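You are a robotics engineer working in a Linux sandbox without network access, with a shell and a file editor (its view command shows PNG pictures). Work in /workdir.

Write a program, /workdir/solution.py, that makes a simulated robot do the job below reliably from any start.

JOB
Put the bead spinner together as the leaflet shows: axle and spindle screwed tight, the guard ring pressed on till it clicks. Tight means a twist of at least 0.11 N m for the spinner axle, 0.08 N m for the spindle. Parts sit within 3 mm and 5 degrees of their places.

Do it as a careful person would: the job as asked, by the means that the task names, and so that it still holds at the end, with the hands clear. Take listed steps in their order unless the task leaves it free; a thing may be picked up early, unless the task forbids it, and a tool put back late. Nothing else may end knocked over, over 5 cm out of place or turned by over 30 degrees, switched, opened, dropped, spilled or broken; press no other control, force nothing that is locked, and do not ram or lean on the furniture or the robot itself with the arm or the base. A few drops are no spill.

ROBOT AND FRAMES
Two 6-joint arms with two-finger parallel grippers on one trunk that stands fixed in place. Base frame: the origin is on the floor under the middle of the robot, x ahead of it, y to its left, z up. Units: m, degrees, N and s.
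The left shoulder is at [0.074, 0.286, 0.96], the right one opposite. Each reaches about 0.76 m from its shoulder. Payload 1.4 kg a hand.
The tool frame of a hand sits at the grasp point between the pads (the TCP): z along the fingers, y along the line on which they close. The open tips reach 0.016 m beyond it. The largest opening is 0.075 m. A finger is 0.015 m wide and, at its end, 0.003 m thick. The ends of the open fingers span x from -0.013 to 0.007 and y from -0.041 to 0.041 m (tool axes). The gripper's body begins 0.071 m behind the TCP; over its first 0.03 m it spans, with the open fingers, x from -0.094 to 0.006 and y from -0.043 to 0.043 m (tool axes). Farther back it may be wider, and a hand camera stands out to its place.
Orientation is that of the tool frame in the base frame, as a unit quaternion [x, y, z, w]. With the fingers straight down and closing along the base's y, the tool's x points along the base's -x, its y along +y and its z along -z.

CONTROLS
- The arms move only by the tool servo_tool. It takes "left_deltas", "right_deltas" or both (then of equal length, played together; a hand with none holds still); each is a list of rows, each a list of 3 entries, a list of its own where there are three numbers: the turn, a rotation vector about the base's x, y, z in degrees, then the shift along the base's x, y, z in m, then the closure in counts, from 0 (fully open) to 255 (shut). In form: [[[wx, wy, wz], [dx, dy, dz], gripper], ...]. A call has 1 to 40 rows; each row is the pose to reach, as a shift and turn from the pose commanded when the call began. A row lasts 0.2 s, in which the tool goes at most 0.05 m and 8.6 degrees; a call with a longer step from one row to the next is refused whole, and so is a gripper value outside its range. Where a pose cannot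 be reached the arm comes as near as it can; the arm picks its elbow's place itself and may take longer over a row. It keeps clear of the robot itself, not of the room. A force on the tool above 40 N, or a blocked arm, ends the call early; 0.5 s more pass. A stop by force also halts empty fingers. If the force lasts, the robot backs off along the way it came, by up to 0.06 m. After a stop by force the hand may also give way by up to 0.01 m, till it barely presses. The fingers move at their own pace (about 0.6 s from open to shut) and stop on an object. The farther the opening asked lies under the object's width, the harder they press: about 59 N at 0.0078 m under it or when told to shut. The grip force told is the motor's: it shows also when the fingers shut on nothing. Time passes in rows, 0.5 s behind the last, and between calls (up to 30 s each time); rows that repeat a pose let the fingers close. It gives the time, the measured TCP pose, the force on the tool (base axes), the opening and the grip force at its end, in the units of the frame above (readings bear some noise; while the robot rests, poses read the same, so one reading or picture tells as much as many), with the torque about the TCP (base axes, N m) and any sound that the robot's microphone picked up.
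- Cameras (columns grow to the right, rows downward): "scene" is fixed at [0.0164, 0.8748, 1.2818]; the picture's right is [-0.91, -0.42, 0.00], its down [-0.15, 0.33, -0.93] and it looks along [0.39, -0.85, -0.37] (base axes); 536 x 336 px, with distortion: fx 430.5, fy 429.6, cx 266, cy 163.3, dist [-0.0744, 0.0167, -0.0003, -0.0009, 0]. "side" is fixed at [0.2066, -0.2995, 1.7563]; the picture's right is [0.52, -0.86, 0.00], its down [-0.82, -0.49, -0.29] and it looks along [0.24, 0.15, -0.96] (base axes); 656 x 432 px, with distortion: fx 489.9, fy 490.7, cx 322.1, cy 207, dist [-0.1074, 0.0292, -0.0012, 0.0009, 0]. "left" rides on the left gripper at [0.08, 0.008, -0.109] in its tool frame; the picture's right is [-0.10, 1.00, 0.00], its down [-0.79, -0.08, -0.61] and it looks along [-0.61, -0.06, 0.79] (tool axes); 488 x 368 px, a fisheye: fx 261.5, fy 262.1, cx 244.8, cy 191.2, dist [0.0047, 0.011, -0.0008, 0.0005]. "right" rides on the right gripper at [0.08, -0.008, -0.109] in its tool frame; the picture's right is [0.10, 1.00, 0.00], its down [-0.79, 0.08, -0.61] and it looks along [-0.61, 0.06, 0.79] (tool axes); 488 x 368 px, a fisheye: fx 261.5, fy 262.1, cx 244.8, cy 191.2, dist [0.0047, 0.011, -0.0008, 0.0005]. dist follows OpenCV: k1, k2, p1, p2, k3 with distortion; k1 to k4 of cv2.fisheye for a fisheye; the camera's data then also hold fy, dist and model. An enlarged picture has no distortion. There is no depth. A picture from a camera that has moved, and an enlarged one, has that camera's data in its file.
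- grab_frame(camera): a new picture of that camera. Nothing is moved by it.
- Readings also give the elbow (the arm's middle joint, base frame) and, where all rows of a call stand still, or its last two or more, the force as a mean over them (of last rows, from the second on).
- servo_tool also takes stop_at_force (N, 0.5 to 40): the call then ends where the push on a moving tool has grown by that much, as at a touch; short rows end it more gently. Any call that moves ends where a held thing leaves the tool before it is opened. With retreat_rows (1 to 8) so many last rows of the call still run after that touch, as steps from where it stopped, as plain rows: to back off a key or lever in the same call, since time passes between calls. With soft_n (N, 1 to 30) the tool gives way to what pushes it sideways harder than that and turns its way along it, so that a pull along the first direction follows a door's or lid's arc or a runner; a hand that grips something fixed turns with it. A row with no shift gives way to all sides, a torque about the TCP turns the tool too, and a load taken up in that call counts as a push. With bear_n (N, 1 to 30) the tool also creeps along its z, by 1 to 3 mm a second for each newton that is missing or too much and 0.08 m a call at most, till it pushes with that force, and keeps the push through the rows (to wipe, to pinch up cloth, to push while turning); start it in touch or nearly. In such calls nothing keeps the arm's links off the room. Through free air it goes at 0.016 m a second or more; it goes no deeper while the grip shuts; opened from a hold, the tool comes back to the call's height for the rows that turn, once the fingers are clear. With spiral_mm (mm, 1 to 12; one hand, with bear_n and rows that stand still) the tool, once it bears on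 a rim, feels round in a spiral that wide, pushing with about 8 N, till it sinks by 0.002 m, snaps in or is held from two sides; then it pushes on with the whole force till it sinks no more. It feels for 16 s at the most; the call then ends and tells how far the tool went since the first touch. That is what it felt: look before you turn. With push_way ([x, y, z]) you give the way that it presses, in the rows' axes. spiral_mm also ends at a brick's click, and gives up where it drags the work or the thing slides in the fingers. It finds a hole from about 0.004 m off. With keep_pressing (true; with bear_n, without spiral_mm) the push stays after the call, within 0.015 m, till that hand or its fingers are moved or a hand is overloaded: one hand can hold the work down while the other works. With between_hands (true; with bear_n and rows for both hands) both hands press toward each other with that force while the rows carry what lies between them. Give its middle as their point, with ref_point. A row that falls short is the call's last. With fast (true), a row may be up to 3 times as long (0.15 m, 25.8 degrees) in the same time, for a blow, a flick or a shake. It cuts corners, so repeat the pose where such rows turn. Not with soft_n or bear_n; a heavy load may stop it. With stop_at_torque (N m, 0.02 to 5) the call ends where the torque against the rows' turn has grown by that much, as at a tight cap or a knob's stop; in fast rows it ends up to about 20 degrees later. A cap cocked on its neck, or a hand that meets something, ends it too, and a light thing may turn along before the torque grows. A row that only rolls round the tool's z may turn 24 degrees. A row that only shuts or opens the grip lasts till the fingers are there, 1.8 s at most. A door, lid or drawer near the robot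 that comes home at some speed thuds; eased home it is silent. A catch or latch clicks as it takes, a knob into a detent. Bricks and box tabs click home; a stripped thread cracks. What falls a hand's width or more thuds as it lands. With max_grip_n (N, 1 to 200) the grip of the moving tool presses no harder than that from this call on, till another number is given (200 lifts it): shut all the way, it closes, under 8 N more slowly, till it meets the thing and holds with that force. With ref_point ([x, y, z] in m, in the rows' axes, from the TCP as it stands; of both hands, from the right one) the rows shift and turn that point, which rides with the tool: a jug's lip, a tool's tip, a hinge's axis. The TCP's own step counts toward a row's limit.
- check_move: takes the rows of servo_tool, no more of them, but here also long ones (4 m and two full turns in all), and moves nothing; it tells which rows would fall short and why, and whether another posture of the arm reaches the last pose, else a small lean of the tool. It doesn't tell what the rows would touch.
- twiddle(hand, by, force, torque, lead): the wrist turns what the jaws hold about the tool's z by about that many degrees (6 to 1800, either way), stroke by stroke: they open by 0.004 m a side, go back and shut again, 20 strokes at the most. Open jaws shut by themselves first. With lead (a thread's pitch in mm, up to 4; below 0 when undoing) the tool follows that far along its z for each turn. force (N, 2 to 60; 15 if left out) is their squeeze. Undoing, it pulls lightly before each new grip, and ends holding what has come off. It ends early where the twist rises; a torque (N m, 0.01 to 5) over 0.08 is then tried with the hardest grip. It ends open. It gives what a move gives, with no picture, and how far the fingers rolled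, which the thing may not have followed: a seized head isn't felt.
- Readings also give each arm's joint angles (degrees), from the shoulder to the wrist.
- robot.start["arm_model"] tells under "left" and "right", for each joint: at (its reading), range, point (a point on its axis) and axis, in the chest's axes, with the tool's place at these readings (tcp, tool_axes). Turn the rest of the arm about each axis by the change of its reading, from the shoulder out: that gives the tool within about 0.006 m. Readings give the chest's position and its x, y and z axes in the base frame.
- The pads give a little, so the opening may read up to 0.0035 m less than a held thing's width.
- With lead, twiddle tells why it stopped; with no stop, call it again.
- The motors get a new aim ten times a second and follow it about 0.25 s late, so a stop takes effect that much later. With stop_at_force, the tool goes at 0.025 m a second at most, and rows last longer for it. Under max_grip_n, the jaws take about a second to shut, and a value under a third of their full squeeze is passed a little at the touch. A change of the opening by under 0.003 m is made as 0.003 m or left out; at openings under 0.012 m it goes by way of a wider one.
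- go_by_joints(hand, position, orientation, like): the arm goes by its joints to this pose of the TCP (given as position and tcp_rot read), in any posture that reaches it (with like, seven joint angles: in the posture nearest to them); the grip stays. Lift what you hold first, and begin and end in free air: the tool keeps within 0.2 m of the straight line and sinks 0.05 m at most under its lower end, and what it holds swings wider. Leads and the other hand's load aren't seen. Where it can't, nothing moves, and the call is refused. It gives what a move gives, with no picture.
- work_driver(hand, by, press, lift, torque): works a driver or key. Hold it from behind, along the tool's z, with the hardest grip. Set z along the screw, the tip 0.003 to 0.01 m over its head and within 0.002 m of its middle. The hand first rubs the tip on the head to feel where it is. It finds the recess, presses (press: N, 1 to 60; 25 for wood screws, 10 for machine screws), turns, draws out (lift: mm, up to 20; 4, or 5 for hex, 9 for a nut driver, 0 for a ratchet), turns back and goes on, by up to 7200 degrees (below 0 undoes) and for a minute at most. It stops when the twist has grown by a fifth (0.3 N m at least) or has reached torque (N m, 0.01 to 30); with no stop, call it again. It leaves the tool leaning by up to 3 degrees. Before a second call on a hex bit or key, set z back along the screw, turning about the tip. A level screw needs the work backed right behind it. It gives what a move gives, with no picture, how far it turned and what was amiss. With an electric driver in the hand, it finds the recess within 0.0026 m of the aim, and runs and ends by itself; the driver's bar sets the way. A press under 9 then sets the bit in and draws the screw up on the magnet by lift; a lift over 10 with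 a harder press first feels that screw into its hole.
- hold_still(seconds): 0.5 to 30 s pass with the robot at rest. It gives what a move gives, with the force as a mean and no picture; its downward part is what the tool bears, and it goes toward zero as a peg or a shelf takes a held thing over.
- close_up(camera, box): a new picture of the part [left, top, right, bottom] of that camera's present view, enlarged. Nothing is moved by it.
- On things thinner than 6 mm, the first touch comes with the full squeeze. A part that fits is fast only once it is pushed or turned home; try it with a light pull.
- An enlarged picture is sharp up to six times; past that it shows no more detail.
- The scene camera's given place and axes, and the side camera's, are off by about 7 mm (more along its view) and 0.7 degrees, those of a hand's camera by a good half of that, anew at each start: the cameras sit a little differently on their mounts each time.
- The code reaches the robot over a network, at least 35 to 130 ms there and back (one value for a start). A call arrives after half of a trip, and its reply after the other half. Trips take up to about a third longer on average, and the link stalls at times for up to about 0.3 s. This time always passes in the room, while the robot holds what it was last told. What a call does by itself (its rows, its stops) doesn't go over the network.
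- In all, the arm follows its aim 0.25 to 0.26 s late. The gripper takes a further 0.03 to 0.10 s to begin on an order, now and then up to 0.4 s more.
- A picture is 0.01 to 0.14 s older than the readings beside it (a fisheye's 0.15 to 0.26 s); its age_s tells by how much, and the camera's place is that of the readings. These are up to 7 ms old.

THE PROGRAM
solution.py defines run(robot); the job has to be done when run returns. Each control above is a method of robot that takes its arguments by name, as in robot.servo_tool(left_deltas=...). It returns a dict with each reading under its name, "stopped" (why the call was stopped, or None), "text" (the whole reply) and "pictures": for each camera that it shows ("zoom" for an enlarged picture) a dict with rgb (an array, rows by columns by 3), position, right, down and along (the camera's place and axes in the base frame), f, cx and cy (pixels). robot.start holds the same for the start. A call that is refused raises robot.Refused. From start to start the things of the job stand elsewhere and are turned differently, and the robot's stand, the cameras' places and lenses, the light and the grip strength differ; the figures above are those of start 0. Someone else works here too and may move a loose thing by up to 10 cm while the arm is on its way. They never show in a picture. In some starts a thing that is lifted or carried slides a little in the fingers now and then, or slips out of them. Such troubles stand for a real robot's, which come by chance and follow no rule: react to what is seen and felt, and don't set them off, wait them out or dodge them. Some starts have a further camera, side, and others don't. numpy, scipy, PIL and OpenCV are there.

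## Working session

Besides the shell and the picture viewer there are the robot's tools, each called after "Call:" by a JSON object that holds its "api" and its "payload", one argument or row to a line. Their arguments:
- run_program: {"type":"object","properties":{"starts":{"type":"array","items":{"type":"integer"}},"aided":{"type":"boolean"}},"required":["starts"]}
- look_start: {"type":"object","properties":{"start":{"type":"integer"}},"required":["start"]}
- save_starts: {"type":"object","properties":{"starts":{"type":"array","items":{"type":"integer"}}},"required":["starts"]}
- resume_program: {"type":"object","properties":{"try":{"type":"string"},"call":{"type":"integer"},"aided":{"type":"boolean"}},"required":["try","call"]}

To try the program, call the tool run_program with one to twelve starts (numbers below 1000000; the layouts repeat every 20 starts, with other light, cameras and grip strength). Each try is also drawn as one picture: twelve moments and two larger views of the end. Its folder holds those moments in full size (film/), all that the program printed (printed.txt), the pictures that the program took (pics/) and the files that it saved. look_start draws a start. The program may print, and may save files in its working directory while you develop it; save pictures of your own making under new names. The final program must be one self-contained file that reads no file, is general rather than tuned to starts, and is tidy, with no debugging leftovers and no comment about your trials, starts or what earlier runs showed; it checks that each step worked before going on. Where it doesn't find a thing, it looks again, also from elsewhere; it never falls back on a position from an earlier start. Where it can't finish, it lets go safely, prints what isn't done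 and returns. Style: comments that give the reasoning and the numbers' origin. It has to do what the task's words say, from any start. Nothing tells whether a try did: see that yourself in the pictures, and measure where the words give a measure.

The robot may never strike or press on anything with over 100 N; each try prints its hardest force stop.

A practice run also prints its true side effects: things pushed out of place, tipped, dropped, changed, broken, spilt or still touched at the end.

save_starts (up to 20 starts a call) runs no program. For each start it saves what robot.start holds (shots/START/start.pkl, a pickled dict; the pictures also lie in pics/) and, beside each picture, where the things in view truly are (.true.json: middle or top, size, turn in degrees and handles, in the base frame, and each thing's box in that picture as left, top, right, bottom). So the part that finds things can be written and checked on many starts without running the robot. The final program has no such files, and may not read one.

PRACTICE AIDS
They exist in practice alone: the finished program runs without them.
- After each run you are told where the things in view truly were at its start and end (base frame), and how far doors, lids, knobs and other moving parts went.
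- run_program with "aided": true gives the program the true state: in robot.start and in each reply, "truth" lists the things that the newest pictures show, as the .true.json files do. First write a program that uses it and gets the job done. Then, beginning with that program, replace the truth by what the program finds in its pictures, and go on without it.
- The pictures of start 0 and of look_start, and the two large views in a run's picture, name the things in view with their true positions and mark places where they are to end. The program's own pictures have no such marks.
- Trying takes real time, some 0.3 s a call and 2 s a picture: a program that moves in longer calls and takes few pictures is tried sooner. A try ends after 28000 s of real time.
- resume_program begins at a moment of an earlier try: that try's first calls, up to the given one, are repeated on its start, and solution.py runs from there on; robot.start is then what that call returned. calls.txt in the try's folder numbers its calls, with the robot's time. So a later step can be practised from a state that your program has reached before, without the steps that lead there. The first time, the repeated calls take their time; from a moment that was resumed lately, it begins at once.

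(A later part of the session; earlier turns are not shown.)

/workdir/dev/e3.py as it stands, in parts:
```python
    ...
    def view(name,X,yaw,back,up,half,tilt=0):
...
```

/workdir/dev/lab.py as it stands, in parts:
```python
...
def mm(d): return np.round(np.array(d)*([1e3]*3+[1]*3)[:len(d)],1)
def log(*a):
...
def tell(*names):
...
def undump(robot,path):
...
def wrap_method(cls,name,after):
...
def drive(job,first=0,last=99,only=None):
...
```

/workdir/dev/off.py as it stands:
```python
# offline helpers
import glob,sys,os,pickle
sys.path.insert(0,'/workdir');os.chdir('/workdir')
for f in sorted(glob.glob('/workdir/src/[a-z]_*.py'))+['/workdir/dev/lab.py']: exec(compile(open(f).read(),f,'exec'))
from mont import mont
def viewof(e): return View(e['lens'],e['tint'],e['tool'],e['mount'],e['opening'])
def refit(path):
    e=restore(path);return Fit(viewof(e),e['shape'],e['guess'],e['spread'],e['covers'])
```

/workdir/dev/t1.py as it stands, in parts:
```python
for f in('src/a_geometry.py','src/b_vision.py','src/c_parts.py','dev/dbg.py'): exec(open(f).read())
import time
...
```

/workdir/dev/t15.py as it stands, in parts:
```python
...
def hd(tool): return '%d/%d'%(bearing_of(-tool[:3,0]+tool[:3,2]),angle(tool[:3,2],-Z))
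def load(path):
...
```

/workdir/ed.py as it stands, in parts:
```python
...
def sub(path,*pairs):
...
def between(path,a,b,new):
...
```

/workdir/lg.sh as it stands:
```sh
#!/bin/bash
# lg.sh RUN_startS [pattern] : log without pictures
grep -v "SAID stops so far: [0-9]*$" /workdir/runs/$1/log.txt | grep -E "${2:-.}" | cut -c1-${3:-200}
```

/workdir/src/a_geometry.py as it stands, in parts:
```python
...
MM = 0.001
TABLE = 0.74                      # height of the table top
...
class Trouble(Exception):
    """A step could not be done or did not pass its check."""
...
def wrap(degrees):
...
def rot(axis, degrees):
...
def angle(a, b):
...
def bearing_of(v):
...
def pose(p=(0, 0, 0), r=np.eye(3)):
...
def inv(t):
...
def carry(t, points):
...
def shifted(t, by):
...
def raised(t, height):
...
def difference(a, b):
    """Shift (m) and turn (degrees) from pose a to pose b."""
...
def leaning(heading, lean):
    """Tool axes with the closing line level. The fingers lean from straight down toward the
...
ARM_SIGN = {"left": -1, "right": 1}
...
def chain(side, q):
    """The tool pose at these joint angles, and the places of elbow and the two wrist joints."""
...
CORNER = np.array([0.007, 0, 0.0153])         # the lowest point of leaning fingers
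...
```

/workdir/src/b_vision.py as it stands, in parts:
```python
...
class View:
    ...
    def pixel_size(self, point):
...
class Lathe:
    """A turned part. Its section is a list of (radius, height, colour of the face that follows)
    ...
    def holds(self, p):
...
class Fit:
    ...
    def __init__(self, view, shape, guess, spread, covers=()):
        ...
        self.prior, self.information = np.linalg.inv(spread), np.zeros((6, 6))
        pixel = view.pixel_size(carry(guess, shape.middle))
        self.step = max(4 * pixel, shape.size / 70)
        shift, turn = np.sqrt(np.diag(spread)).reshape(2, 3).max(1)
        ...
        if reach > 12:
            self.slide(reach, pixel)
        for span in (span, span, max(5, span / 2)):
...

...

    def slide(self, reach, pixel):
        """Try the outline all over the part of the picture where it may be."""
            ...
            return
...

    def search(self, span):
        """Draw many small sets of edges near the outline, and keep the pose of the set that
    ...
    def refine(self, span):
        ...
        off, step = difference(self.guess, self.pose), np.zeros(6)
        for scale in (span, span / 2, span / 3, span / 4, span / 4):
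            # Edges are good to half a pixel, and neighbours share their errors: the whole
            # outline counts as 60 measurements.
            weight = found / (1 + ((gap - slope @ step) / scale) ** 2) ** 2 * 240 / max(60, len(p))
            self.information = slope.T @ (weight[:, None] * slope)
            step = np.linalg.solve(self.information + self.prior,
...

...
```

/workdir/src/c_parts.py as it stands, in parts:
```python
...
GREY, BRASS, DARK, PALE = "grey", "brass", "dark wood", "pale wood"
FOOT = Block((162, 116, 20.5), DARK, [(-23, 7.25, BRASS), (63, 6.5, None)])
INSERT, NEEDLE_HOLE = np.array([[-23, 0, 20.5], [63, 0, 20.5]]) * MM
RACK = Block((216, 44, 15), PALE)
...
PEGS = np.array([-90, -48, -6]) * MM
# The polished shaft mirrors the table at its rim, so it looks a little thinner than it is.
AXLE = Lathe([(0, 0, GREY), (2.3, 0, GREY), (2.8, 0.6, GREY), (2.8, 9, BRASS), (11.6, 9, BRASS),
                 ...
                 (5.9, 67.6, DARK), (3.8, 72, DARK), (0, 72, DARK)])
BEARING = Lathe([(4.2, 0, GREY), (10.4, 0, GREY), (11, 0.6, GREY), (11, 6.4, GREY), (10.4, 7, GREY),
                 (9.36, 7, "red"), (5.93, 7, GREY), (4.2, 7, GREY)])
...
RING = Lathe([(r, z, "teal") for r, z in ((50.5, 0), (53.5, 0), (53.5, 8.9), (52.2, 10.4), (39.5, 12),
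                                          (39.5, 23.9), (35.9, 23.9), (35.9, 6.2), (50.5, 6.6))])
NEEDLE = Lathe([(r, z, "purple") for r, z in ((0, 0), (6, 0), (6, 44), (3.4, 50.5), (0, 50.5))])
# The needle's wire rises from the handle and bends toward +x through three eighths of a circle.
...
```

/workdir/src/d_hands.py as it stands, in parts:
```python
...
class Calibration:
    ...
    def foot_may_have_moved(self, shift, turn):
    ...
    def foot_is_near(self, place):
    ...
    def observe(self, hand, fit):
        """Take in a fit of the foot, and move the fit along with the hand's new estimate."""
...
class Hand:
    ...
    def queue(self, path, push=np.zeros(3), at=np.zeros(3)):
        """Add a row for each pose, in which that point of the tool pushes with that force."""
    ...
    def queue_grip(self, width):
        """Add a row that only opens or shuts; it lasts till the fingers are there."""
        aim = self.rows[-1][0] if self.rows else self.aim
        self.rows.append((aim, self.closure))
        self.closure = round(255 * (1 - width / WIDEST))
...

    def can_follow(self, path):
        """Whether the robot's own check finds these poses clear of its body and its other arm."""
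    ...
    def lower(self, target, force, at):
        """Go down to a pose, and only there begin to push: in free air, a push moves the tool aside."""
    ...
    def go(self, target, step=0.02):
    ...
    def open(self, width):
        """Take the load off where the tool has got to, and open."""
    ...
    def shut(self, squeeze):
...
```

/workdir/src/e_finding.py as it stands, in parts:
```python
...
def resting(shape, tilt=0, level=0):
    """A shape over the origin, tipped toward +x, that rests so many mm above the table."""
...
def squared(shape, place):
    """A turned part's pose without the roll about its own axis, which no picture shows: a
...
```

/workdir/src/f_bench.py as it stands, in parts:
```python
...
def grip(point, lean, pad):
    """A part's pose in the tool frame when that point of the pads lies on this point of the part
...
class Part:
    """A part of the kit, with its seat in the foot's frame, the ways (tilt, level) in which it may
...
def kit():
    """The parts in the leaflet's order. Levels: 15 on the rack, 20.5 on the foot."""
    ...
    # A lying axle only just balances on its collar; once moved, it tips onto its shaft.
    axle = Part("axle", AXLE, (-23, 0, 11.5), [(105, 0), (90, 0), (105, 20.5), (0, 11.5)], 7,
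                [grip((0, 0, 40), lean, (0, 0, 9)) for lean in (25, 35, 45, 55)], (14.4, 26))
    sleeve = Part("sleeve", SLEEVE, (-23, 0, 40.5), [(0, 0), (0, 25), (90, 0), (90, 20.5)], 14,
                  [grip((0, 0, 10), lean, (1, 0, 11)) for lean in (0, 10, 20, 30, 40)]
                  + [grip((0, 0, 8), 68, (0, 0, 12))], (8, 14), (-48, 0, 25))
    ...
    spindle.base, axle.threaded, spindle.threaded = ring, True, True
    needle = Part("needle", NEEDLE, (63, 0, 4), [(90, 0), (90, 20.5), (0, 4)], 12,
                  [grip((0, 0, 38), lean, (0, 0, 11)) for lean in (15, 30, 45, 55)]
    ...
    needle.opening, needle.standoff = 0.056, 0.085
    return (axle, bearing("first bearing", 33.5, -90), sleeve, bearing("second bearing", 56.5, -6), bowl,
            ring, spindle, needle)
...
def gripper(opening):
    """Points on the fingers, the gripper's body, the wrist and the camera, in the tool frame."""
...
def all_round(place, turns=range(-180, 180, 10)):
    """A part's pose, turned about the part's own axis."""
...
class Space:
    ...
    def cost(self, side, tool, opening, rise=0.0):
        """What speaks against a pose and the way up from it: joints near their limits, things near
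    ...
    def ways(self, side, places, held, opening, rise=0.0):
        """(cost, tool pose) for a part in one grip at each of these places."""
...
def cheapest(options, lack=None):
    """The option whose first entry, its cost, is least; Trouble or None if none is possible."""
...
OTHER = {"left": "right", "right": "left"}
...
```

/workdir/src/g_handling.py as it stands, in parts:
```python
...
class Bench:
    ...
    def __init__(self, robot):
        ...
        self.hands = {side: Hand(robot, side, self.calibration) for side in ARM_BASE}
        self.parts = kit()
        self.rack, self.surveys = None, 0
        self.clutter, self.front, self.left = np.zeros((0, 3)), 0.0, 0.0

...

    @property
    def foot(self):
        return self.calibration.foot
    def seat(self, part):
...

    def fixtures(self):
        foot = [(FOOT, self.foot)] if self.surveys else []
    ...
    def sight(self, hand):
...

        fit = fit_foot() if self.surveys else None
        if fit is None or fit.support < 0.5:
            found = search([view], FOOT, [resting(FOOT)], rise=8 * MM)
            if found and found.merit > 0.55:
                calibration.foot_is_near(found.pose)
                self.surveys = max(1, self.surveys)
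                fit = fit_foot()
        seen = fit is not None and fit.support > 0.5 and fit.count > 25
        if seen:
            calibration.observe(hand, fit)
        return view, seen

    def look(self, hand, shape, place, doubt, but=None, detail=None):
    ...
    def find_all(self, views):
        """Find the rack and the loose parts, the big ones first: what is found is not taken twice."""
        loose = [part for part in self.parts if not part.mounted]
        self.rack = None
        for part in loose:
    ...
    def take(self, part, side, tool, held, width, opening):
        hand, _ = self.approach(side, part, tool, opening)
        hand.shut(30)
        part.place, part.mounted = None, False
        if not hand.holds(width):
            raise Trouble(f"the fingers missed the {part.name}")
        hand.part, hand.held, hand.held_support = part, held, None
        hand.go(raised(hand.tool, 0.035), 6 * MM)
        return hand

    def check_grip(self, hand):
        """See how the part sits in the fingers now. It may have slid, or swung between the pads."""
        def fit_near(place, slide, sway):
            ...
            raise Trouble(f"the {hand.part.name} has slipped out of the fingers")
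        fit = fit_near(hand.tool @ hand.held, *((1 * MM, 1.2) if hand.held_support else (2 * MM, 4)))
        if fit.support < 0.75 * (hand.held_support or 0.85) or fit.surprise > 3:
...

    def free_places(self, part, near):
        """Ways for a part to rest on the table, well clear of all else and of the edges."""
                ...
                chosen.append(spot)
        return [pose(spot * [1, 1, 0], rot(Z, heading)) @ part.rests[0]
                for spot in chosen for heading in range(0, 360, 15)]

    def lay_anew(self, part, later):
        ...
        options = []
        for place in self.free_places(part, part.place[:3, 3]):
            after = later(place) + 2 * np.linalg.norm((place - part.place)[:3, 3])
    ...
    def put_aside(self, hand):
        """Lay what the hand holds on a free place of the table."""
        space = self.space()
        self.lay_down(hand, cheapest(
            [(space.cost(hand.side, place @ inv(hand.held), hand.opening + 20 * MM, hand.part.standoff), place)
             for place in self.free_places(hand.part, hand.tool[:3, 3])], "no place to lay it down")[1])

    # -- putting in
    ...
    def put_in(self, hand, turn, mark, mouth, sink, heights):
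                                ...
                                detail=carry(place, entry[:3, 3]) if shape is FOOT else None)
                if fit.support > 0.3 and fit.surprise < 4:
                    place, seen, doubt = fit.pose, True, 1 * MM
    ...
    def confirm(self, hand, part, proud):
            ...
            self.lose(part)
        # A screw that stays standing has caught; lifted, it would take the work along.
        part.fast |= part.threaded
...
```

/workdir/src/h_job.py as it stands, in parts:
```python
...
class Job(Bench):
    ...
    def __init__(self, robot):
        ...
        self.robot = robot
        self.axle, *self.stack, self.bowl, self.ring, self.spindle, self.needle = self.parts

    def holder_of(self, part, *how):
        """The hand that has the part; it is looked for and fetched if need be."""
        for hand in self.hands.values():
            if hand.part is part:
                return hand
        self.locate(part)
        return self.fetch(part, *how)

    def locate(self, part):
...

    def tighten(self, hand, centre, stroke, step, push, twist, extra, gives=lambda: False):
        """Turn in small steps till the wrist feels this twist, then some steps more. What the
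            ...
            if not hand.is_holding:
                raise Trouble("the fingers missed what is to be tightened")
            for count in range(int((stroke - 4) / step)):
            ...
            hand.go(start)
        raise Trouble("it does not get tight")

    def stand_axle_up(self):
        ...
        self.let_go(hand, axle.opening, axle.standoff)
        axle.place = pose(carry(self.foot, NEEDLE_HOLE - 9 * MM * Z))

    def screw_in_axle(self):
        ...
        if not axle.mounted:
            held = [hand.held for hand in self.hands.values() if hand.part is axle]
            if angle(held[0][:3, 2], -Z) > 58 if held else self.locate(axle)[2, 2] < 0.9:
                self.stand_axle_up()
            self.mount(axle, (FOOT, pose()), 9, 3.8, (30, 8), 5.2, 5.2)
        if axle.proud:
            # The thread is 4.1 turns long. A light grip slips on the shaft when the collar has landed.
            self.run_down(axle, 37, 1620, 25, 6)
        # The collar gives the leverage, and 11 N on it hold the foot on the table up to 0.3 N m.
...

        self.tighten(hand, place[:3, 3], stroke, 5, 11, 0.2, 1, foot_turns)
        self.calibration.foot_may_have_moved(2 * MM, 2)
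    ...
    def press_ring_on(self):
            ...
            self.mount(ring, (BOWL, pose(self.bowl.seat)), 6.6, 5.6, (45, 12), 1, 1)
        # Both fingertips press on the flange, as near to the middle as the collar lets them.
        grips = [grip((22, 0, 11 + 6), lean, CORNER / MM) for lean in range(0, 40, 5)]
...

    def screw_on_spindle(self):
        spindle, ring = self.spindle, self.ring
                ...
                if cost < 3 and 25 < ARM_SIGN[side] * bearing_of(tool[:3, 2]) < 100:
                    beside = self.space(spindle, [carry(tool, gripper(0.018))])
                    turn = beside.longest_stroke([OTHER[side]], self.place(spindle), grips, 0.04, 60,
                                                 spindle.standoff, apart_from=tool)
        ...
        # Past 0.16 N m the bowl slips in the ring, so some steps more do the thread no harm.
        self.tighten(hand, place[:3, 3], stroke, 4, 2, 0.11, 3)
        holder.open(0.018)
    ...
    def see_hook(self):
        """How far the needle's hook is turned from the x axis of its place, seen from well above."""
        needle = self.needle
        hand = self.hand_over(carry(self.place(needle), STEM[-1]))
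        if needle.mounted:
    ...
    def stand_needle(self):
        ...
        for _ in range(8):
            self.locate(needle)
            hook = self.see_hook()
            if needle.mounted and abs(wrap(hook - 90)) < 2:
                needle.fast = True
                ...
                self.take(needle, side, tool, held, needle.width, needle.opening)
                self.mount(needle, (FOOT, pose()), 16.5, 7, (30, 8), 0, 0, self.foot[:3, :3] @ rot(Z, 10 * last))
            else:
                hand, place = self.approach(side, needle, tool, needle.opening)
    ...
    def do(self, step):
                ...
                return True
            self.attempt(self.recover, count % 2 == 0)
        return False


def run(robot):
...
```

```bash
cd /workdir; cp -r src src_old2; python - <<'E'
from ed import *
between('c_parts.py','# The polished shaft mirrors','BEARING = ','''AXLE = Lathe([(0, 0, GREY), (2.5, 0, GREY), (3, 0.6, GREY), (3, 8.5, BRASS), (11.5, 8.5, BRASS),
              (13, 9.4, BRASS), (13, 17.6, BRASS), (12, 19.8, BRASS), (6, 19.8, BRASS),
              (6, 22, BRASS), (3.85, 22, GREY), (3.85, 51.8, GREY), (2.3, 54.2, GREY), (0, 54.2, GREY)])
SPINDLE = Lathe([(0, 0, DARK), (11.4, 0, DARK), (12, 0.6, DARK), (12, 19.8, DARK), (7, 30.2, DARK),
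                 (5.9, 67.8, DARK), (3.9, 72, DARK), (0, 72, DARK)])
''')
sub('c_parts.py','((0, 0), (6, 0), (6, 44), (3.4, 50.5), (0, 50.5))','((0, 0), (5, 0), (6, 1.6), (6, 44.4), (3.1, 50.5), (0, 50.5))')
sub('b_vision.py','''        for scale in (span, span / 2, span / 3, span / 4, span / 4):
            # Edges are good to half a pixel, and neighbours share their errors: the whole
            # outline counts as 60 measurements.
            weight = found / (1 + ((gap - slope @ step) / scale) ** 2) ** 2 * 240 / max(60, len(p))
''','''        # Edges are good to half a pixel and the shapes to 0.12 mm. Neighbours share their errors,
        # so the whole outline counts as 50 measurements.
        worth = 50 / max(50, len(p)) / (0.5 ** 2 + (0.12 * MM / self.pixel) ** 2)
        for scale in (span, span / 2, span / 3, span / 4, span / 4):
            weight = worth * found / (1 + ((gap - slope @ step) / scale) ** 2) ** 2
''','pixel = view.pixel_size(carry(guess, shape.middle))\n        self.step','self.pixel = pixel = view.pixel_size(carry(guess, shape.middle))\n        self.step',
'self.slide(reach, pixel)','self.slide(reach)','def slide(self, reach, pixel)','def slide(self, reach)')
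sub('d_hands.py','''        """Add a row that only opens or shuts; it lasts till the fingers are there."""
        aim = self.rows[-1][0] if self.rows else self.aim
''','''        """Add a row that only opens or shuts; it lasts till the fingers are there. The gripper's
        motor shakes the joints free, so their aims must first lose the share for friction."""
        aim, self.slack = (self.rows[-1][0] if self.rows else self.aim) - self.slack, np.zeros(6)
''')
between('d_hands.py','    def can_follow','    @property\n    def meant','')
sub('f_bench.py','(-23, 0, 11.5), [(105, 0), (90, 0), (105, 20.5), (0, 11.5)]','(-23, 0, 12), [(105, 0), (90, 0), (105, 20.5), (0, 12)]',
'(-23, 0, 40.5)','(-23, 0, 41)','"first bearing", 33.5','"first bearing", 34','"second bearing", 56.5','"second bearing", 57',
'''                  [grip((0, 0, 10), lean, (1, 0, 11)) for lean in (0, 10, 20, 30, 40)]''','''                  [grip((0, 0, 12.5), lean, (1, 0, 11)) for lean in (0, 10, 20, 30, 40)]''',
'''    sleeve = Part(''','''    # The sleeve is taken high up, for its pedestal in the rack is as wide as it is.
    sleeve = Part(''',
'(63, 0, 4), [(90, 0), (90, 20.5), (0, 4)]','(63, 0, 5), [(90, 0), (90, 20.5), (0, 4)]')
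sub('c_parts.py','INSERT, NEEDLE_HOLE = np.array([[-23, 0, 20.5], [63, 0, 20.5]]) * MM','NEEDLE_HOLE = np.array([63, 0, 20.5]) * MM')
sub('g_handling.py','''        fit = fit_foot() if self.surveys else None
        if fit is None or fit.support < 0.5:
            found = search([view], FOOT, [resting(FOOT)], rise=8 * MM)
            if found and found.merit > 0.55:
                calibration.foot_is_near(found.pose)
                self.surveys = max(1, self.surveys)
                fit = fit_foot()
        seen = fit is not None and fit.support > 0.5 and fit.count > 25
        if seen:
            calibration.observe(hand, fit)
        return view, seen
''','''        def other_places():
            if self.surveys:
                yield self.foot
            found = search([view], FOOT, [resting(FOOT)], rise=8 * MM)
            if found and found.merit > 0.5:
                # The bowl hides the marks that tell the foot's ends apart.
                flipped = self.bowl_hides_foot() and found.pose[:3, 0] @ self.foot[:3, 0] < 0
                yield found.pose @ pose(r=rot(Z, 180 * flipped))

        # A foot that has slid along one of its sides still fits by half, so any doubt is followed up.
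        fit = fit_foot() if self.surveys else None
        for place in other_places() if fit is None or fit.support < 0.8 else ():
            before = calibration.state.copy(), calibration.cov.copy()
            calibration.foot_is_near(place)
            anew = fit_foot()
            if anew.count > 40 and anew.support > max(0.6, fit.support + 0.1 if fit else 0):
                fit, self.surveys = anew, max(1, self.surveys)
            else:
                calibration.state, calibration.cov = before
        seen = fit is not None and fit.support > 0.55 and fit.count > 25
        if seen:
            calibration.observe(hand, fit)
        return view, seen
''','''                flipped = self.bowl_hides_foot() and found''','''                flipped = self.axle.mounted and found''','# The bowl hides the marks that tell the foot\'s ends apart.','# What is built on it hides the marks that tell the foot\'s ends apart.',
'''        self.parts = kit()
''','''        self.parts = kit()
        self.axle, *self.stack, self.bowl, self.ring, self.spindle, self.needle = self.parts
''',
'''        loose = [part for part in self.parts if not part.mounted]
''','''        loose = [part for part in self.parts if not part.mounted and not self.holder(part)]
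''',
'''    def fixtures(self):''','''    def holder(self, part):
        return next((hand for hand in self.hands.values() if hand.part is part), None)

    def fixtures(self):''',
'''        hand, _ = self.approach(side, part, tool, opening)
        hand.shut(30)
        part.place, part.mounted = None, False
        if not hand.holds(width):
            raise Trouble(f"the fingers missed the {part.name}")
        hand.part, hand.held, hand.held_support = part, held, None
''','''        hand, _ = self.approach(side, part, tool, opening)
        hand.shut(30)
        miss = (hand.meant - hand.tool)[:3, 3]
        if miss[2] > 3.5 * MM:
            raise Trouble(f"the fingers may have taken what the {part.name} rests on as well")
        part.place, part.mounted = None, False
        if not hand.holds(width):
            raise Trouble(f"the fingers missed the {part.name}")
        hand.part, hand.held_support = part, None
        hand.held = shifted(held, miss @ hand.tool[:3, :3] * [1, 0, 1])      # the pads centre it
''','else (2 * MM, 4)))','else (2 * MM, 3)))',
'''    def free_places(self, part, near):''','''    def free_places(self, part, near, rests):''',
'''@ part.rests[0]
                for spot in chosen for heading in range(0, 360, 15)]''','''@ rest
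                for spot in chosen for rest in rests for heading in range(0, 360, 15)]''',
'self.free_places(part, part.place[:3, 3]):','self.free_places(part, part.place[:3, 3], part.rests[:1]):',
'''        """Lay what the hand holds on a free place of the table."""
        space = self.space()
        self.lay_down(hand, cheapest(
            [(space.cost(hand.side, place @ inv(hand.held), hand.opening + 20 * MM, hand.part.standoff), place)
             for place in self.free_places(hand.part, hand.tool[:3, 3])], "no place to lay it down")[1])
''','''        """Lay or stand what the hand holds on a free place. The fingertips may reach below it."""
        part, space = hand.part, self.space()
        rests = [raised(rest, 4 * MM) for rest in (part.rests[0], resting(part.shape))]
        self.lay_down(hand, cheapest(
            [(space.cost(hand.side, place @ inv(hand.held), hand.opening + 20 * MM, part.standoff), place)
             for place in self.free_places(part, hand.tool[:3, 3], rests)], "no place to lay it down")[1])
''',
'''                if fit.support > 0.3 and fit.surprise < 4:''','''                if fit.support > (0.55 if shape is FOOT else 0.3) and fit.surprise < 4:''')
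between('g_handling.py','        # A screw that stays standing',None,'''        # A screw that stays standing has caught: turning sets it right, and lifting takes the work along.
        part.fast |= part.threaded
        off = np.linalg.norm(carry(fit.pose, part.bulk[:, 2:] * Z) - carry(place, part.bulk[:, 2:] * Z), axis=1)
        if not part.fast and off.max() > limit:
            part.mounted, part.place = False, squared(part.shape, fit.pose)
            raise Trouble(f"the {part.name} does not sit as it should")
''')
sub('h_job.py','''        self.axle, *self.stack, self.bowl, self.ring, self.spindle, self.needle = self.parts
''','','''        for hand in self.hands.values():
            if hand.part is part:
                return hand
        self.locate(part)
        return self.fetch(part, *how)
''','''        if not self.holder(part):
            self.locate(part)
            self.fetch(part, *how)
        return self.holder(part)
''','NEEDLE_HOLE - 9 * MM * Z','NEEDLE_HOLE - 8.5 * MM * Z',
'''            held = [hand.held for hand in self.hands.values() if hand.part is axle]
            if angle(held[0][:3, 2], -Z) > 58 if held else self.locate(axle)[2, 2] < 0.9:''','''            hand = self.holder(axle)
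            if angle(hand.held[:3, 2], -Z) > 65 if hand else self.locate(axle)[2, 2] < 0.9:''',
'self.mount(axle, (FOOT, pose()), 9, 3.8, (30, 8), 5.2, 5.2)','self.mount(axle, (FOOT, pose()), 8.5, 3.8, (30, 8), 4.7, 4.7)',
'1620, 25, 6)','1620, 18, 6)',
'''        self.tighten(hand, place[:3, 3], stroke, 5, 11,''','''        self.tighten(hand, axle, place[:3, 3], stroke, 5, 11,''',
'self.tighten(hand, place[:3, 3], stroke, 4, 2,','self.tighten(hand, spindle, place[:3, 3], stroke, 4, 2,',
'def tighten(self, hand, centre,','def tighten(self, hand, part, centre,',
'''        raise Trouble("it does not get tight")''','''        part.proud = 2 * MM
        raise Trouble(f"the {part.name} does not get tight")''',
'raise Trouble("the fingers missed what is to be tightened")','raise Trouble(f"the fingers missed the {part.name}")',
'''            self.locate(needle)
            hook = self.see_hook()
''','''            if self.holder(needle):
                self.mount(needle, (FOOT, pose()), 15.5, 7, (30, 8), 0, 0, turn)
            self.locate(needle)
            hook = self.see_hook()
''','''        needle = self.needle
        for _ in range(8):''','''        needle, turn = self.needle, None
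        for _ in range(8):''',
'''                self.mount(needle, (FOOT, pose()), 16.5, 7, (30, 8), 0, 0, self.foot[:3, :3] @ rot(Z, 10 * last))
''','''                turn = self.foot[:3, :3] @ rot(Z, 10 * last)
''','abs(wrap(hook - 90)) < 2:','abs(wrap(hook - 90)) < 2.5:',
'''        for hand in self.hands.values():
            hand.rows = []
''','''        self.calibration.foot_may_have_moved(4 * MM, 3)
        for hand in self.hands.values():
            hand.rows = []
''',
'''            self.attempt(self.recover, count % 2 == 0)
''','''            self.attempt(self.recover, count % 2 == 0)
            if count == 2:
                self.attempt(self.survey)
''',
'''                    beside = self.space(spindle, [carry(tool, gripper(0.018))])
''','''                    # Either hand may be 0.01 m off before it has looked at its part.
                    beside = self.space(spindle, [carry(tool, gripper(0.018)) + 0.016 * way
                                                  for way in (X, -X, Y, -Y, Z, -Z)])
''')
between('h_job.py','        # Both fingertips press on the flange','    def screw_on_spindle','''        # The ends of both fingers press on the collar's rim, on the near side, where the arm is stiffer.
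        end, opening = np.array([1, 0, 15.3]), 0.066
        grips = [grip((-21, 0, RING.height / MM + 6), lean, end) for lean in range(5, 35, 5)]
        space = self.space(ring, push=20)
        _, side, tool = cheapest([(cost, side, tool) for side in self.hands for held in grips for cost, tool
                                  in space.ways(side, all_round(self.place(ring)), held, opening, ring.standoff)],
                                 "no arm has room over the guard ring")
        hand, _ = self.approach(side, ring, tool, opening)
        touch = raised(hand.meant, -6 * MM)
        hand.lower(touch, 2, end * MM)
        # The bowl rocks toward the hand under it, so a push along the bowl's axis leans away.
        way = 0.15 * np.cross(touch[:3, 1], Z) - Z
        for force in range(4, 35, 2):
            hand.queue([touch], force * way, end * MM)
            free = self.attempt(hand.play)
            ring.fast = "snap" in hand.reply["text"]
            if ring.fast or not free:
                break
        hand.queue([touch if free else hand.tool])
        hand.go(raised(touch, ring.standoff))
        if not ring.fast:
            raise Trouble("the guard ring did not click")
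        self.confirm(hand, ring, 0.0)

''')
E
grep -n "INSERT\|can_follow" src/*.py dev/lab.py
python - <<'E'
exec(open('/workdir/dev/off.py').read())
t=leaning(30,20);print(np.cross(t[:,1],Z),t[:,2])
E
cat >> dev/lab.py <<'E'
def _play(s,r,**k):
    if np.linalg.norm(s.push)>3 and not s.part and s.closure<255: log('push',np.round(s.push,1),'felt',s.reply[s.side+'_wrist_force'],'short',mm(difference(s.meant,s.tool)),'lead',mm([np.linalg.norm((chain(s.side,s.aim)[0]-chain(s.side,s.read)[0])[:3,3])]),tell('guard ring'))
wrap_method(Hand,'play',_play)
E
cat > dev/z2.py <<'E'

def run(robot):
    job=undump(robot,'/workdir/runs/041_start17/job_7.pkl')
    drive(job,7,9)
E
./mk.sh dev/z2.py
```

```text
[ 0.87  0.5  -0.  ] [ 0.3   0.17 -0.94]
```

Call:
{"api": "resume_program", "payload": {
  "try": "041_start17",
  "call": 268,
  "aided": true
}}

```text
start 17: the program ran to its end; ended at 963 s after 142 calls; force stops 0; side effects: none; picture: runs/045_start17/film.png
truly, at the start (base frame, m): spinner foot middle [0.554, -0.022, 0.75], turned -91.0 degrees; ball bearing middle [0.512, -0.18, 0.768], turned 90.0 degrees; ball bearing middle [0.428, -0.18, 0.768], turned 90.0 degrees; spacer sleeve middle [0.47, -0.18, 0.773], turned 90.0 degrees; spinner bowl middle [0.583, 0.138, 0.77], turned 93.0 degrees; beading needle middle [0.599, -0.182, 0.796], turned 110.0 degrees; spinner axle middle [0.488, -0.278, 0.753], turned 70.0 degrees; guard ring middle [0.413, 0.055, 0.752], turned 11.0 degrees; spindle middle [0.498, 0.22, 0.75], turned 101.0 degrees; peg block middle [0.518, -0.18, 0.755], turned -90.0 degrees; brake cheek middle [0.458, -0.415, 0.774], turned -93.0 degrees; plain cheek middle [0.528, -0.415, 0.771], turned -86.0 degrees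; coil bridge middle [0.603, -0.375, 0.779], turned 3.0 degrees; brake cheek middle [0.458, -0.495, 0.774], turned -87.0 degrees; plain cheek middle [0.528, -0.495, 0.771], turned -94.0 degrees; coil bridge middle [0.603, -0.485, 0.779], turned -3.0 degrees
truly, at the end (base frame, m): spinner foot middle [0.551, -0.022, 0.75], turned -91.0 degrees; ball bearing middle [0.551, 0.002, 0.8], turned 81.0 degrees; ball bearing middle [0.551, 0.001, 0.778], turned 4.0 degrees; spacer sleeve middle [0.551, 0.001, 0.789], turned -86.0 degrees; spinner bowl middle [0.551, 0.002, 0.803], turned 26.0 degrees; beading needle middle [0.599, -0.183, 0.796], turned 110.0 degrees; spinner axle middle [0.552, 0.001, 0.779], turned -135.0 degrees; guard ring middle [0.551, 0.002, 0.814], turned -69.0 degrees; spindle middle [0.551, 0.002, 0.858], turned 142.0 degrees; brake cheek middle [0.458, -0.415, 0.774], turned -93.0 degrees; brake cheek middle [0.458, -0.495, 0.774], turned -87.0 degrees; plain cheek middle [0.528, -0.415, 0.771], turned -86.0 degrees; seed bead dish middle [0.433, -0.62, 0.753], turned 90.0 degrees; plain cheek middle [0.528, -0.495, 0.771], turned -94.0 degrees; coil bridge middle [0.603, -0.375, 0.779], turned 3.0 degrees; coil bridge middle [0.603, -0.485, 0.779], turned -3.0 degrees
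Trouble: the hands have no room to tighten the spindle
Trouble: the hands have no room to tighten the spindle
Trouble: the hands have no room to tighten the spindle
Trouble: the hands have no room to tighten the spindle
Trouble: the hands have no room to tighten the spindle
Trouble: the hands have no room to tighten the spindle
FAILED screw the spindle on
```

```bash
cd /workdir; ./lg.sh 045_start17 . 210 | head -75
```

```text
 268  496.6 DUMP 7
 268  496.6 STEP 7 press the guard ring on
 273  511.6   o000 r RING 0.89/297 s1.2 [-0.1  3.5  2.2  0.5  0.5  0. ]
 275  513.4   o001 r RING 0.90/344 s0.7 [-0.4  0.1 -0.2  0.5  0.5 -0. ]
 278  517.5 AT guard ring right hd 29 lean 45 room 66 miss [0.5 0.5 2. ]
 279  519.8 shut right 0.0037
 281  522.2   o002 r RING 0.96/236 s1.8 [-1.6 -0.1  1.4 -0.7 -0.5 -0.2]
 283  525.4   o003 r sight 1.00/48 s0.3 [ 0. -0. -0.  0.  0. -0.]
 284  525.4   o004 r RING 0.90/242 s0.6 [ 0.   0.2 -0.2 -0.2 -0.1  0.1]
 286  526.9   o005 r BOWL 0.94/279 s2.4 [-1.2 -0.6  0.1  0.4  1.  -0. ]
 287  526.9   o006 r RING 0.93/243 s0.1 [ 0.1 -0.  -0.  -0.1 -0.   0. ]
 290  529.9   o007 r BOWL 0.94/178 s0.4 [ 0.2  0.2 -0.3  0.   0.  -0. ]
 295  536.3 press 1.5 short [ 0.3  0.2 -0.2]
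 298  540.2   o008 r sight 0.97/37 s0.5 [ 0.  -0.1  0.1  0.1  0.1  0. ]
 299  540.2   o009 r RING 0.98/323 s0.9 [ 0.3 -0.8  0.3  0.4  0.5 -0. ]
 299  540.2 CONFIRMED guard ring T:d ring [0.554, 0.0] y-5 t0 z0.803 T:r foot [0.553, -0.022] y-91 t0 z0.74
 303  546.0   o010 r RING 0.95/360 s0.8 [ 1.5 -2.9 -1.   0.2  0.5  0. ]
 305  547.9   o011 r RING 0.96/384 s0.6 [-0.2 -0.1  0.5  0.3  0.3  0. ]
 309  553.2 AT guard ring right hd 7 lean 25 room 28 miss [-0.3 -0.4  2.5]
 311  555.8 push [ 0.6  0.1 -4. ] felt [0.2, 0.3, 6.0] short [-1.7 -0.6 -0.1  0.3  0.5 -0.2] lead [28.3] T:d ring [0.553, 0.002] y-3 t3 z0.799
 312  556.9 push [ 0.9  0.1 -6. ] felt [-0.3, 1.4, 9.0] short [-1.9 -0.8 -1.3  0.1  0.4 -0.1] lead [39.2] T:d ring [0.553, 0.002] y-3 t4 z0.799
 313  557.9 push [ 1.2  0.2 -8. ] felt [-5.9, -3.2, 8.1] short [-2.7 -0.9 -2.3  0.1  0.9 -0.1] lead [49.9] T:d ring [0.553, 0.002] y-3 t4 z0.798
 314  558.9 push [  1.5   0.2 -10. ] felt [-1.4, 0.9, 13.0] short [-3.  -1.1 -2.8  0.2  0.7 -0.1] lead [61.3] T:d ring [0.553, 0.002] y-3 t4 z0.798
 315  559.9 push [  1.8   0.2 -12. ] felt [0.4, 3.0, 14.1] short [-3.2 -1.2 -3.9 -0.   0.9 -0. ] lead [72.1] T:d ring [0.552, 0.002] y-3 t5 z0.797
 316  561.0 push [  2.1   0.3 -14. ] felt [-2.2, -0.1, 15.6] short [-3.6 -1.2 -5.2  0.1  1.  -0.2] lead [82.6] T:d ring [0.552, 0.002] y-3 t6 z0.797
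 317  562.0 push [  2.4   0.3 -16. ] felt [-2.8, -0.2, 18.6] short [-4.  -1.3 -6.1 -0.   1.1 -0.1] lead [93.4] T:d ring [0.552, 0.002] y-3 t5 z0.796
 318  563.0 SAID heard: snap
 318  563.0 push [  2.7   0.3 -18. ] felt [-3.7, -0.9, 19.5] short [-4.3 -1.4 -7.1  0.2  1.5 -0.2] lead [104.1] T:d ring [0.552, 0.001] y-3 t5 z0.796
 320  566.0   o012 r sight 0.95/114 s0.6 [ 0.  -0.1  0.   0.2 -0.   0.1]
 321  566.0   o013 r RING 0.93/414 s0.2 [-0.1  0.3 -0.1 -0.   0.   0. ]
 321  566.0 CONFIRMED guard ring T:d ring [0.554, 0.001] y-3 t0 z0.802 T:r foot [0.553, -0.022] y-91 t0 z0.74
 321  566.0 DUMP 8
 321  566.0 STEP 8 screw the spindle on
 324  576.2 INSPECTED spindle [500.7 219.1 749.9] 101 96 T:pindle [0.499, 0.22] y44 t97 z0.731
 328  583.8   o014 l SPINDLE 0.99/169 s2.0 [-4.4  0.9 -4.7  0.8  0.2  0.3]
 330  585.5   o015 l SPINDLE 0.97/183 s1.0 [-0.6 -1.4 -0.1  0.8  0.2 -0. ]
 331  587.6 AT spindle left hd 101 lean 21 room 21 miss [ 0.6 -0.9 -0.1]
 332  589.7 shut left 0.0119
 334  592.1   o016 l SPINDLE 1.00/131 s2.8 [-1.2 -2.3  0.2  0.3  0.4  0.2]
 337  600.1   o017 l SPINDLE 0.96/131 s0.2 [-0.3  0.1 -0.1  0.1  0.2 -0. ]
 340  604.3   o018 l RING 0.95/158 s2.4 [-0.7  2.4  1.9  0.2 -0.5 -0. ]
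 341  604.3   o019 l SPINDLE 0.98/131 s0.1 [-0.2  0.  -0.   0.   0.1  0. ]
 343  606.0   o020 l RING 0.86/243 s0.9 [-0.4 -0.   0.5  0.   0.3  0. ]
 348  612.3 press 1.5 short [-0.4  0.4 -1.5]
 352  615.1   o021 l RING 0.90/214 s0.4 [-0.4  1.7  3.2  0.4 -0.  -0. ]
 353  615.1   o022 l SPINDLE 0.94/181 s1.0 [ 0.6 -0.1  0.4  0.  -0.7 -0. ]
 353  615.1 CONFIRMED spindle T:pindle [0.553, 0.001] y-172 t0 z0.828 T:r foot [0.553, -0.022] y-91 t0 z0.74
 359  632.8   o023 r SPINDLE 0.93/149 s0.7 [-3.6  2.4  0.6  0.   0.   0. ]
 361  634.5   o024 r SPINDLE 0.86/184 s1.2 [-0.1  0.8 -1.1  0.8  0.  -0. ]
 362  636.7 AT spindle right hd 69 lean 40 room 35 miss [-0.3 -0.1 -1.8]
 393  891.4   o025 r RING 0.84/259 s0.7 [-5.3  2.6 -0.4 -0.1  0.   0. ]
 394  891.4   o026 r SPINDLE 0.89/179 s0.5 [-0.2 -0.3  1.   0.2  0.1  0. ]
 394  891.4 CONFIRMED spindle T:pindle [0.551, 0.002] y142 t0 z0.822 T:r foot [0.551, -0.022] y-91 t0 z0.74
 395  895.9 TROUBLE the hands have no room to tighten the spindle [('screw_on_spindle', 1838), ('cheapest', 1208)]
 395  895.9 TROUBLE the hands have no room to tighten the spindle [('screw_on_spindle', 1838), ('cheapest', 1208)]
 395  895.9 TROUBLE the hands have no room to tighten the spindle [('screw_on_spindle', 1838), ('cheapest', 1208)]
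 398  918.3   o027 l sight 0.95/92 s1.3 [-3.2 -2.6 -0.1 -0.4 -0.2  1.1]
 400  922.0   o028 l sight 0.97/89 s1.7 [ 0.5 -0.6 -0.9  0.2 -0.6  0.3]
 402  924.5   o029 l sight 0.69/91 s0.7 [ 0.2  0.1 -0.3 -0.2 -0.1  0. ]
 405  934.8   o030 r sight 0.98/117 s1.2 [ 1.1  1.4 -0.4  0.  -0.1  0.2]
 407  938.2   o031 r sight 0.86/92 s1.3 [ 0.5  0.4 -0.6  0.1 -0.2  0. ]
 409  940.8   o032 r sight 0.72/87 s1.5 [ 0.7  0.8 -0.8  0.2  0.1  0.3]
 409  940.8 FOUND foot [551.8 -26. ] -91 rack [ 515.7 -184.4] needle (602, -184, 769, 0, 0)
 409  940.8 TROUBLE the hands have no room to tighten the spindle [('screw_on_spindle', 1838), ('cheapest', 1208)]
 409  940.8 TROUBLE the hands have no room to tighten the spindle [('screw_on_spindle', 1838), ('cheapest', 1208)]
 409  940.8 TROUBLE the hands have no room to tighten the spindle [('screw_on_spindle', 1838), ('cheapest', 1208)]
 409  940.8 DUMP end
```

```bash
cd /workdir; ls runs/*/survey*.pkl | sed 's/.*runs.//' | tr '\n' ' ' | cut -c1-1500; echo; sed -n 1,25p dev/t15.py; cat tr.py
```

```text
033_start0/survey.pkl 033_start1/survey.pkl 033_start2/survey.pkl 033_start3/survey.pkl 033_start4/survey.pkl 033_start5/survey.pkl 033_start6/survey.pkl 033_start7/survey.pkl 033_start8/survey.pkl 033_start9/survey.pkl 034_start10/survey2.pkl 034_start11/survey2.pkl 035_start0/survey2.pkl 035_start0/survey3.pkl 035_start0/survey4.pkl 035_start10/survey2.pkl 035_start3/survey2.pkl 035_start3/survey3.pkl 035_start7/survey2.pkl 035_start7/survey3.pkl 040_start0/survey2.pkl 040_start12/survey2.pkl 040_start17/survey2.pkl 040_start6/survey2.pkl 040_start6/survey3.pkl 040_start7/survey2.pkl 041_start0/survey2.pkl 041_start12/survey2.pkl 041_start17/survey2.pkl 041_start6/survey2.pkl 041_start6/survey3.pkl 041_start6/survey4.pkl 041_start6/survey5.pkl 041_start6/survey6.pkl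 041_start6/survey7.pkl 041_start7/survey2.pkl 045_start17/survey3.pkl 

exec(open('/workdir/dev/off.py').read())
def hd(tool): return '%d/%d'%(bearing_of(-tool[:3,0]+tool[:3,2]),angle(tool[:3,2],-Z))
def load(path):
    d=restore(path);j=d['job'] if isinstance(d,dict) else d;fresh={p.name:p for p in kit()}
    for p in j.parts: p.__dict__.update({k:v for k,v in fresh[p.name].__dict__.items() if k not in('place','mounted','proud','fast','base')});p.base=fresh[p.name].base and j.ring
    return j
class Stop(Exception): pass
def f_take(s,part,side,tool,held,width,opening):
    out.append('take %s %s rel%d'%(side[0],hd(tool),angle(held[:3,2],-Z)));h=s.hands[side];h.part,h.held=part,held;part.place=None;return h
def f_lay(s,hand,place): out.append('lay %s h%d'%(np.int32(mm(place[:2,3])),bearing_of(place[:3,2])));hand.part.place=place;hand.part=None
def f_put(s,hand,turn,mark,mouth,sink,heights):
    out.append('put %s tilt%d'%(hd(pose(r=turn)@inv(hand.held)),angle(turn[:,2],Z)));return lambda h:None
def f_go(s,hand,*a): hand.part=None
Bench.take=f_take;Bench.lay_down=f_lay;Bench.put_in=f_put;Bench.let_go=f_go;Bench.check_grip=Bench.inspect=Bench.hand_over=lambda *a:None
def f_leave(s,hand,part,*a): hand.part=None;part.mounted=True
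Job.leave=f_leave;Hand.lower=lambda *a:None
if __name__=='__main__':
  for path in sys.argv[1:]:
    j=load(path);out=[];t0=time.time()
    try:
        j.stand_axle_up();j.mount(j.axle,None,9,3.8,(30,8),5.2,5.2)
    except Trouble as e: out.append(str(e))
    print(path[-22:],' | '.join(out),round(time.time()-t0))
import pickle,json,glob
for s in range(20):
    st=pickle.load(open(f'shots/{s}/start.pkl','rb'))
    th={}
    print('---',s,list(st['pictures'].keys()), st['left_position'],st['right_position'], st['chest position'], st['chest axes'][0])
    seen=[]
    for f in glob.glob(f'shots/{s}/pics/*.true.json'):
        for t in json.load(open(f))['things']:
            k=(t['name'],tuple(t['centre']))
            if k not in th: th[k]=t
    for k,t in sorted(th.items()):
        if any(n in k[0] for n in ['spin','bear','spacer','needle','guard']):
            print('   ',t['name'],t['centre'],t['size'],t['yaw'],t['tilt'],t['foot_top_z'])
    print('    others:',sorted(set(k[0] for k in th if not any(n in k[0] for n in ['spin','bear','spacer','needle','guard']))))
```

```bash
cd /workdir; cat > dev/synth.py <<'E'
exec(open('/workdir/dev/t15.py').read().split('class Stop')[0])
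import json
def truths(s): 
    out={}
    for f in glob.glob(f'shots/{s}/pics/*.true.json'):
        for t in json.load(open(f))['things']: out.setdefault(t['name'],t)
    return out
def synth(s,mounted=7):
    j=load('runs/041_start17/job_7.pkl');T=truths(s);f=T['spinner foot']
    lf=T.get('leaflet');old=np.array([0.747,-0.02,0])
    c=j.clutter;c=c[(c[:,0]>0.62)&(abs(c[:,1]+.02)<.2)]
    j.clutter=c+((np.array([*lf['centre'][:2],0])-old) if lf else np.array([f['centre'][0]-.554,f['centre'][1]+.022,0]))
    j.calibration.state[:]=0;j.calibration.state[24:]=*f['centre'][:2],f['yaw']
    r=T['peg block'];j.rack=pose([*r['centre'][:2],TABLE],rot(Z,r['yaw']))
    if j.rack[0,0]<0: j.rack=j.rack@pose(r=rot(Z,180))
    for i,p in enumerate(j.parts): p.mounted=i<mounted;p.place=None;p.proud=0
    j.needle.place=pose(carry(j.rack,j.needle.slot))
    return j
E
cat > dev/t20.py <<'E'
exec(open('/workdir/dev/synth.py').read())
def plan(j,pinches,op,push=0):
    ring,spindle=j.ring,j.spindle
    grips=[grip((0,0,52),lean,(0,0,8)) for lean in (38,50,62)]
    space=j.space(ring);sp=j.space(spindle);best=(0,)
    tw={(side,k):sp.ways(side,all_round(pose(j.place(spindle)[:3,3])),g,0.04,spindle.standoff) for side in j.hands for k,g in enumerate(grips)}
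    for side,held in itertools.product(j.hands,pinches):
        for cost,tool in space.ways(side,all_round(j.place(ring),range(0,360,15)),held,op,ring.standoff):
            if cost>3: continue
            cl=carry(tool,gripper(op));tree=cKDTree(cl)
            ds=tree.query(carry(j.place(spindle),spindle.bulk))[0].min()
            for k in range(len(grips)):
                w=tw[OTHER[side],k]
                d=[tree.query(carry(t,gripper(0.04)))[0].min() if c<3 and ARM_SIGN[OTHER[side]]*(bearing_of(t[:3,2])-bearing_of(tool[:3,2]))>65 else 0 for c,t in w]
                for i in range(len(w)-4):
                    m=min(d[i:i+5])
                    if m>best[0]: best=(m,side[0],hd(tool),round(cost,1),hd(w[i][1]),hd(w[i+4][1]),round(ds*1e3))
    return (round(best[0]*1e3),*best[1:])
A=[grip((4,a*37.5,20.5),lean,CORNER/MM) for a in (1,-1) for lean in (45,55)]
def rolled(a,lean,roll):
    t=pose(np.array([4,a*37.5,20.5])*MM,rot(X,-a*roll)@leaning(0,lean))@pose(-CORNER);return inv(t)
C=[rolled(a,l,25) for a in (1,-1) for l in (45,55)]
D=[grip((-46,0,11+4),lean,CORNER/MM) for lean in (35,45,55)]
for s in map(int,sys.argv[1:]):
    j=synth(s);print(s,mm(j.seat(j.ring)[:2,3]),plan(j,A,.018),plan(j,C,.018),plan(j,D,0.002),flush=True)
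E
time python dev/t20.py 17 12 8 19 15 0 7 6 3 2
```

```text
17 [554.4   1. ] (4, 'l', '-60/54', np.float64(0.7), '39/61', '79/61', 8) (21, 'l', '-41/58', np.float64(0.6), '39/61', '79/61', 15) (26, 'l', '-90/54', np.float64(0.7), '49/61', '89/61', 26)
12 [569.2  52. ] (3, 'r', '72/54', np.float64(0.8), '-69/61', '-29/61', 8) (21, 'r', '52/58', np.float64(0.8), '-69/61', '-29/61', 15) (27, 'l', '-92/54', np.float64(1.0), '49/61', '89/61', 26)
8 [563.2  30. ] (3, 'r', '72/54', np.float64(0.7), '-69/61', '-29/61', 8) (21, 'r', '52/58', np.float64(0.7), '-69/61', '-29/61', 15) (27, 'l', '-92/54', np.float64(0.8), '49/61', '89/61', 26)
19 [568.2 -83. ] (3, 'r', '72/54', np.float64(0.7), '-69/61', '-29/61', 8) (21, 'r', '52/58', np.float64(0.6), '-69/61', '-29/61', 15) (18, 'l', '-77/54', np.float64(0.7), '49/61', '89/61', 26)
15 [554.8 -16. ] (3, 'l', '-71/54', np.float64(0.7), '29/61', '69/61', 8) (21, 'l', '-52/58', np.float64(0.6), '29/61', '69/61', 15) (27, 'r', '93/54', np.float64(0.7), '-89/61', '-49/61', 26)Traceback (most recent call last):
  File "/workdir/dev/t20.py", line 25, in <module>
    j=synth(s);print(s,mm(j.seat(j.ring)[:2,3]),plan(j,A,.018),plan(j,C,.018),plan(j,D,0.002),flush=True)
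  File "<string>", line 14, in synth
KeyError: 'peg block'

real	0m33.615s
user	0m33.558s
sys	0m0.098s
```

```bash
cd /workdir; python - <<'E'
import re
s=open('dev/synth.py').read()
s=s.replace("r=T['peg block'];","r=T.get('peg block') or dict(centre=[f['centre'][0]-.036,f['centre'][1]-.158],yaw=0);")
open('dev/synth.py','w').write(s)
s=open('dev/t20.py').read()
s=s.replace('(38,50,62)','(62,72,82)').replace('0.04','0.03').replace('for lean in (45,55)]','for lean in (55,65,72)]').replace('l,25) for a in (1,-1) for l in (45,55)','l,20) for a in (1,-1) for l in (55,65)').replace('(35,45,55)','(55,65)').replace('round(cost,1),hd(w','float(round(cost,1)),float(round(max(c for c,_ in w[i:i+5]),1)),hd(w')
open('dev/t20.py','w').write(s)
E
time python dev/t20.py 17 12 19 0 7 6 3 2 10
```

```text
17 [554.4   1. ] (12, 'l', '-60/71', 0.7, 0.1, '49/61', '89/61', 11) (22, 'r', '36/66', 0.5, 0.1, '-79/81', '-39/81', 14) (38, 'l', '-90/64', 0.7, 0.6, '59/81', '99/81', 28)
12 [569.2  52. ] (12, 'r', '72/71', 0.7, 0.0, '-79/61', '-39/61', 11) (22, 'l', '-40/66', 0.5, 0.0, '39/71', '79/71', 14) (39, 'l', '-92/64', 0.8, 0.4, '59/81', '99/81', 28)
19 [568.2 -83. ] (12, 'r', '72/71', 1.1, 0.1, '-79/61', '-39/61', 11) (21, 'r', '64/66', 0.6, 0.0, '-49/81', '-9/81', 14) (38, 'l', '-92/64', 0.8, 0.2, '49/61', '89/61', 28)
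0 [550. -59.] (12, 'l', '-89/71', 0.7, 0.0, '19/61', '59/61', 11) (22, 'l', '-37/66', 0.5, 0.2, '39/81', '79/81', 14) (39, 'r', '90/64', 0.9, 0.5, '-99/71', '-59/71', 28)
7 [514.   70.1] (12, 'r', '79/71', 0.7, 0.0, '-69/61', '-29/61', 11) (22, 'r', '57/66', 0.5, 0.2, '-59/81', '-19/81', 14) (41, 'l', '-100/64', 1.1, 0.2, '59/71', '99/71', 28)
6 [402.8 -82. ] (12, 'l', '-101/71', 0.8, 0.2, '9/61', '49/61', 11) (22, 'r', '70/66', 0.6, 0.0, '-49/71', '-9/71', 14) (37, 'l', '-116/64', 0.8, 1.5, '19/61', '59/61', 28)
3 [ 444.  -122.1] (12, 'l', '-99/71', 0.7, 0.1, '9/61', '49/61', 11) (22, 'l', '-47/66', 0.5, 0.8, '29/81', '69/81', 14) (41, 'l', '-99/64', 0.7, 0.5, '59/71', '99/71', 28)
2 [361.9 -15.1] (12, 'l', '-41/71', 0.9, 0.1, '69/61', '109/61', 11) (22, 'r', '10/66', 0.7, 0.2, '-109/71', '-69/71', 14) (41, 'l', '-101/64', 0.8, 0.2, '59/71', '99/71', 28)
10 [462.8 -74. ] (12, 'l', '-41/71', 0.7, 1.1, '69/61', '109/61', 11) (22, 'r', '10/66', 0.5, 0.3, '-109/71', '-69/71', 14) (41, 'l', '-101/64', 0.7, 0.3, '59/71', '99/71', 28)
real	2m4.817s
user	2m4.858s
sys	0m0.100s
```

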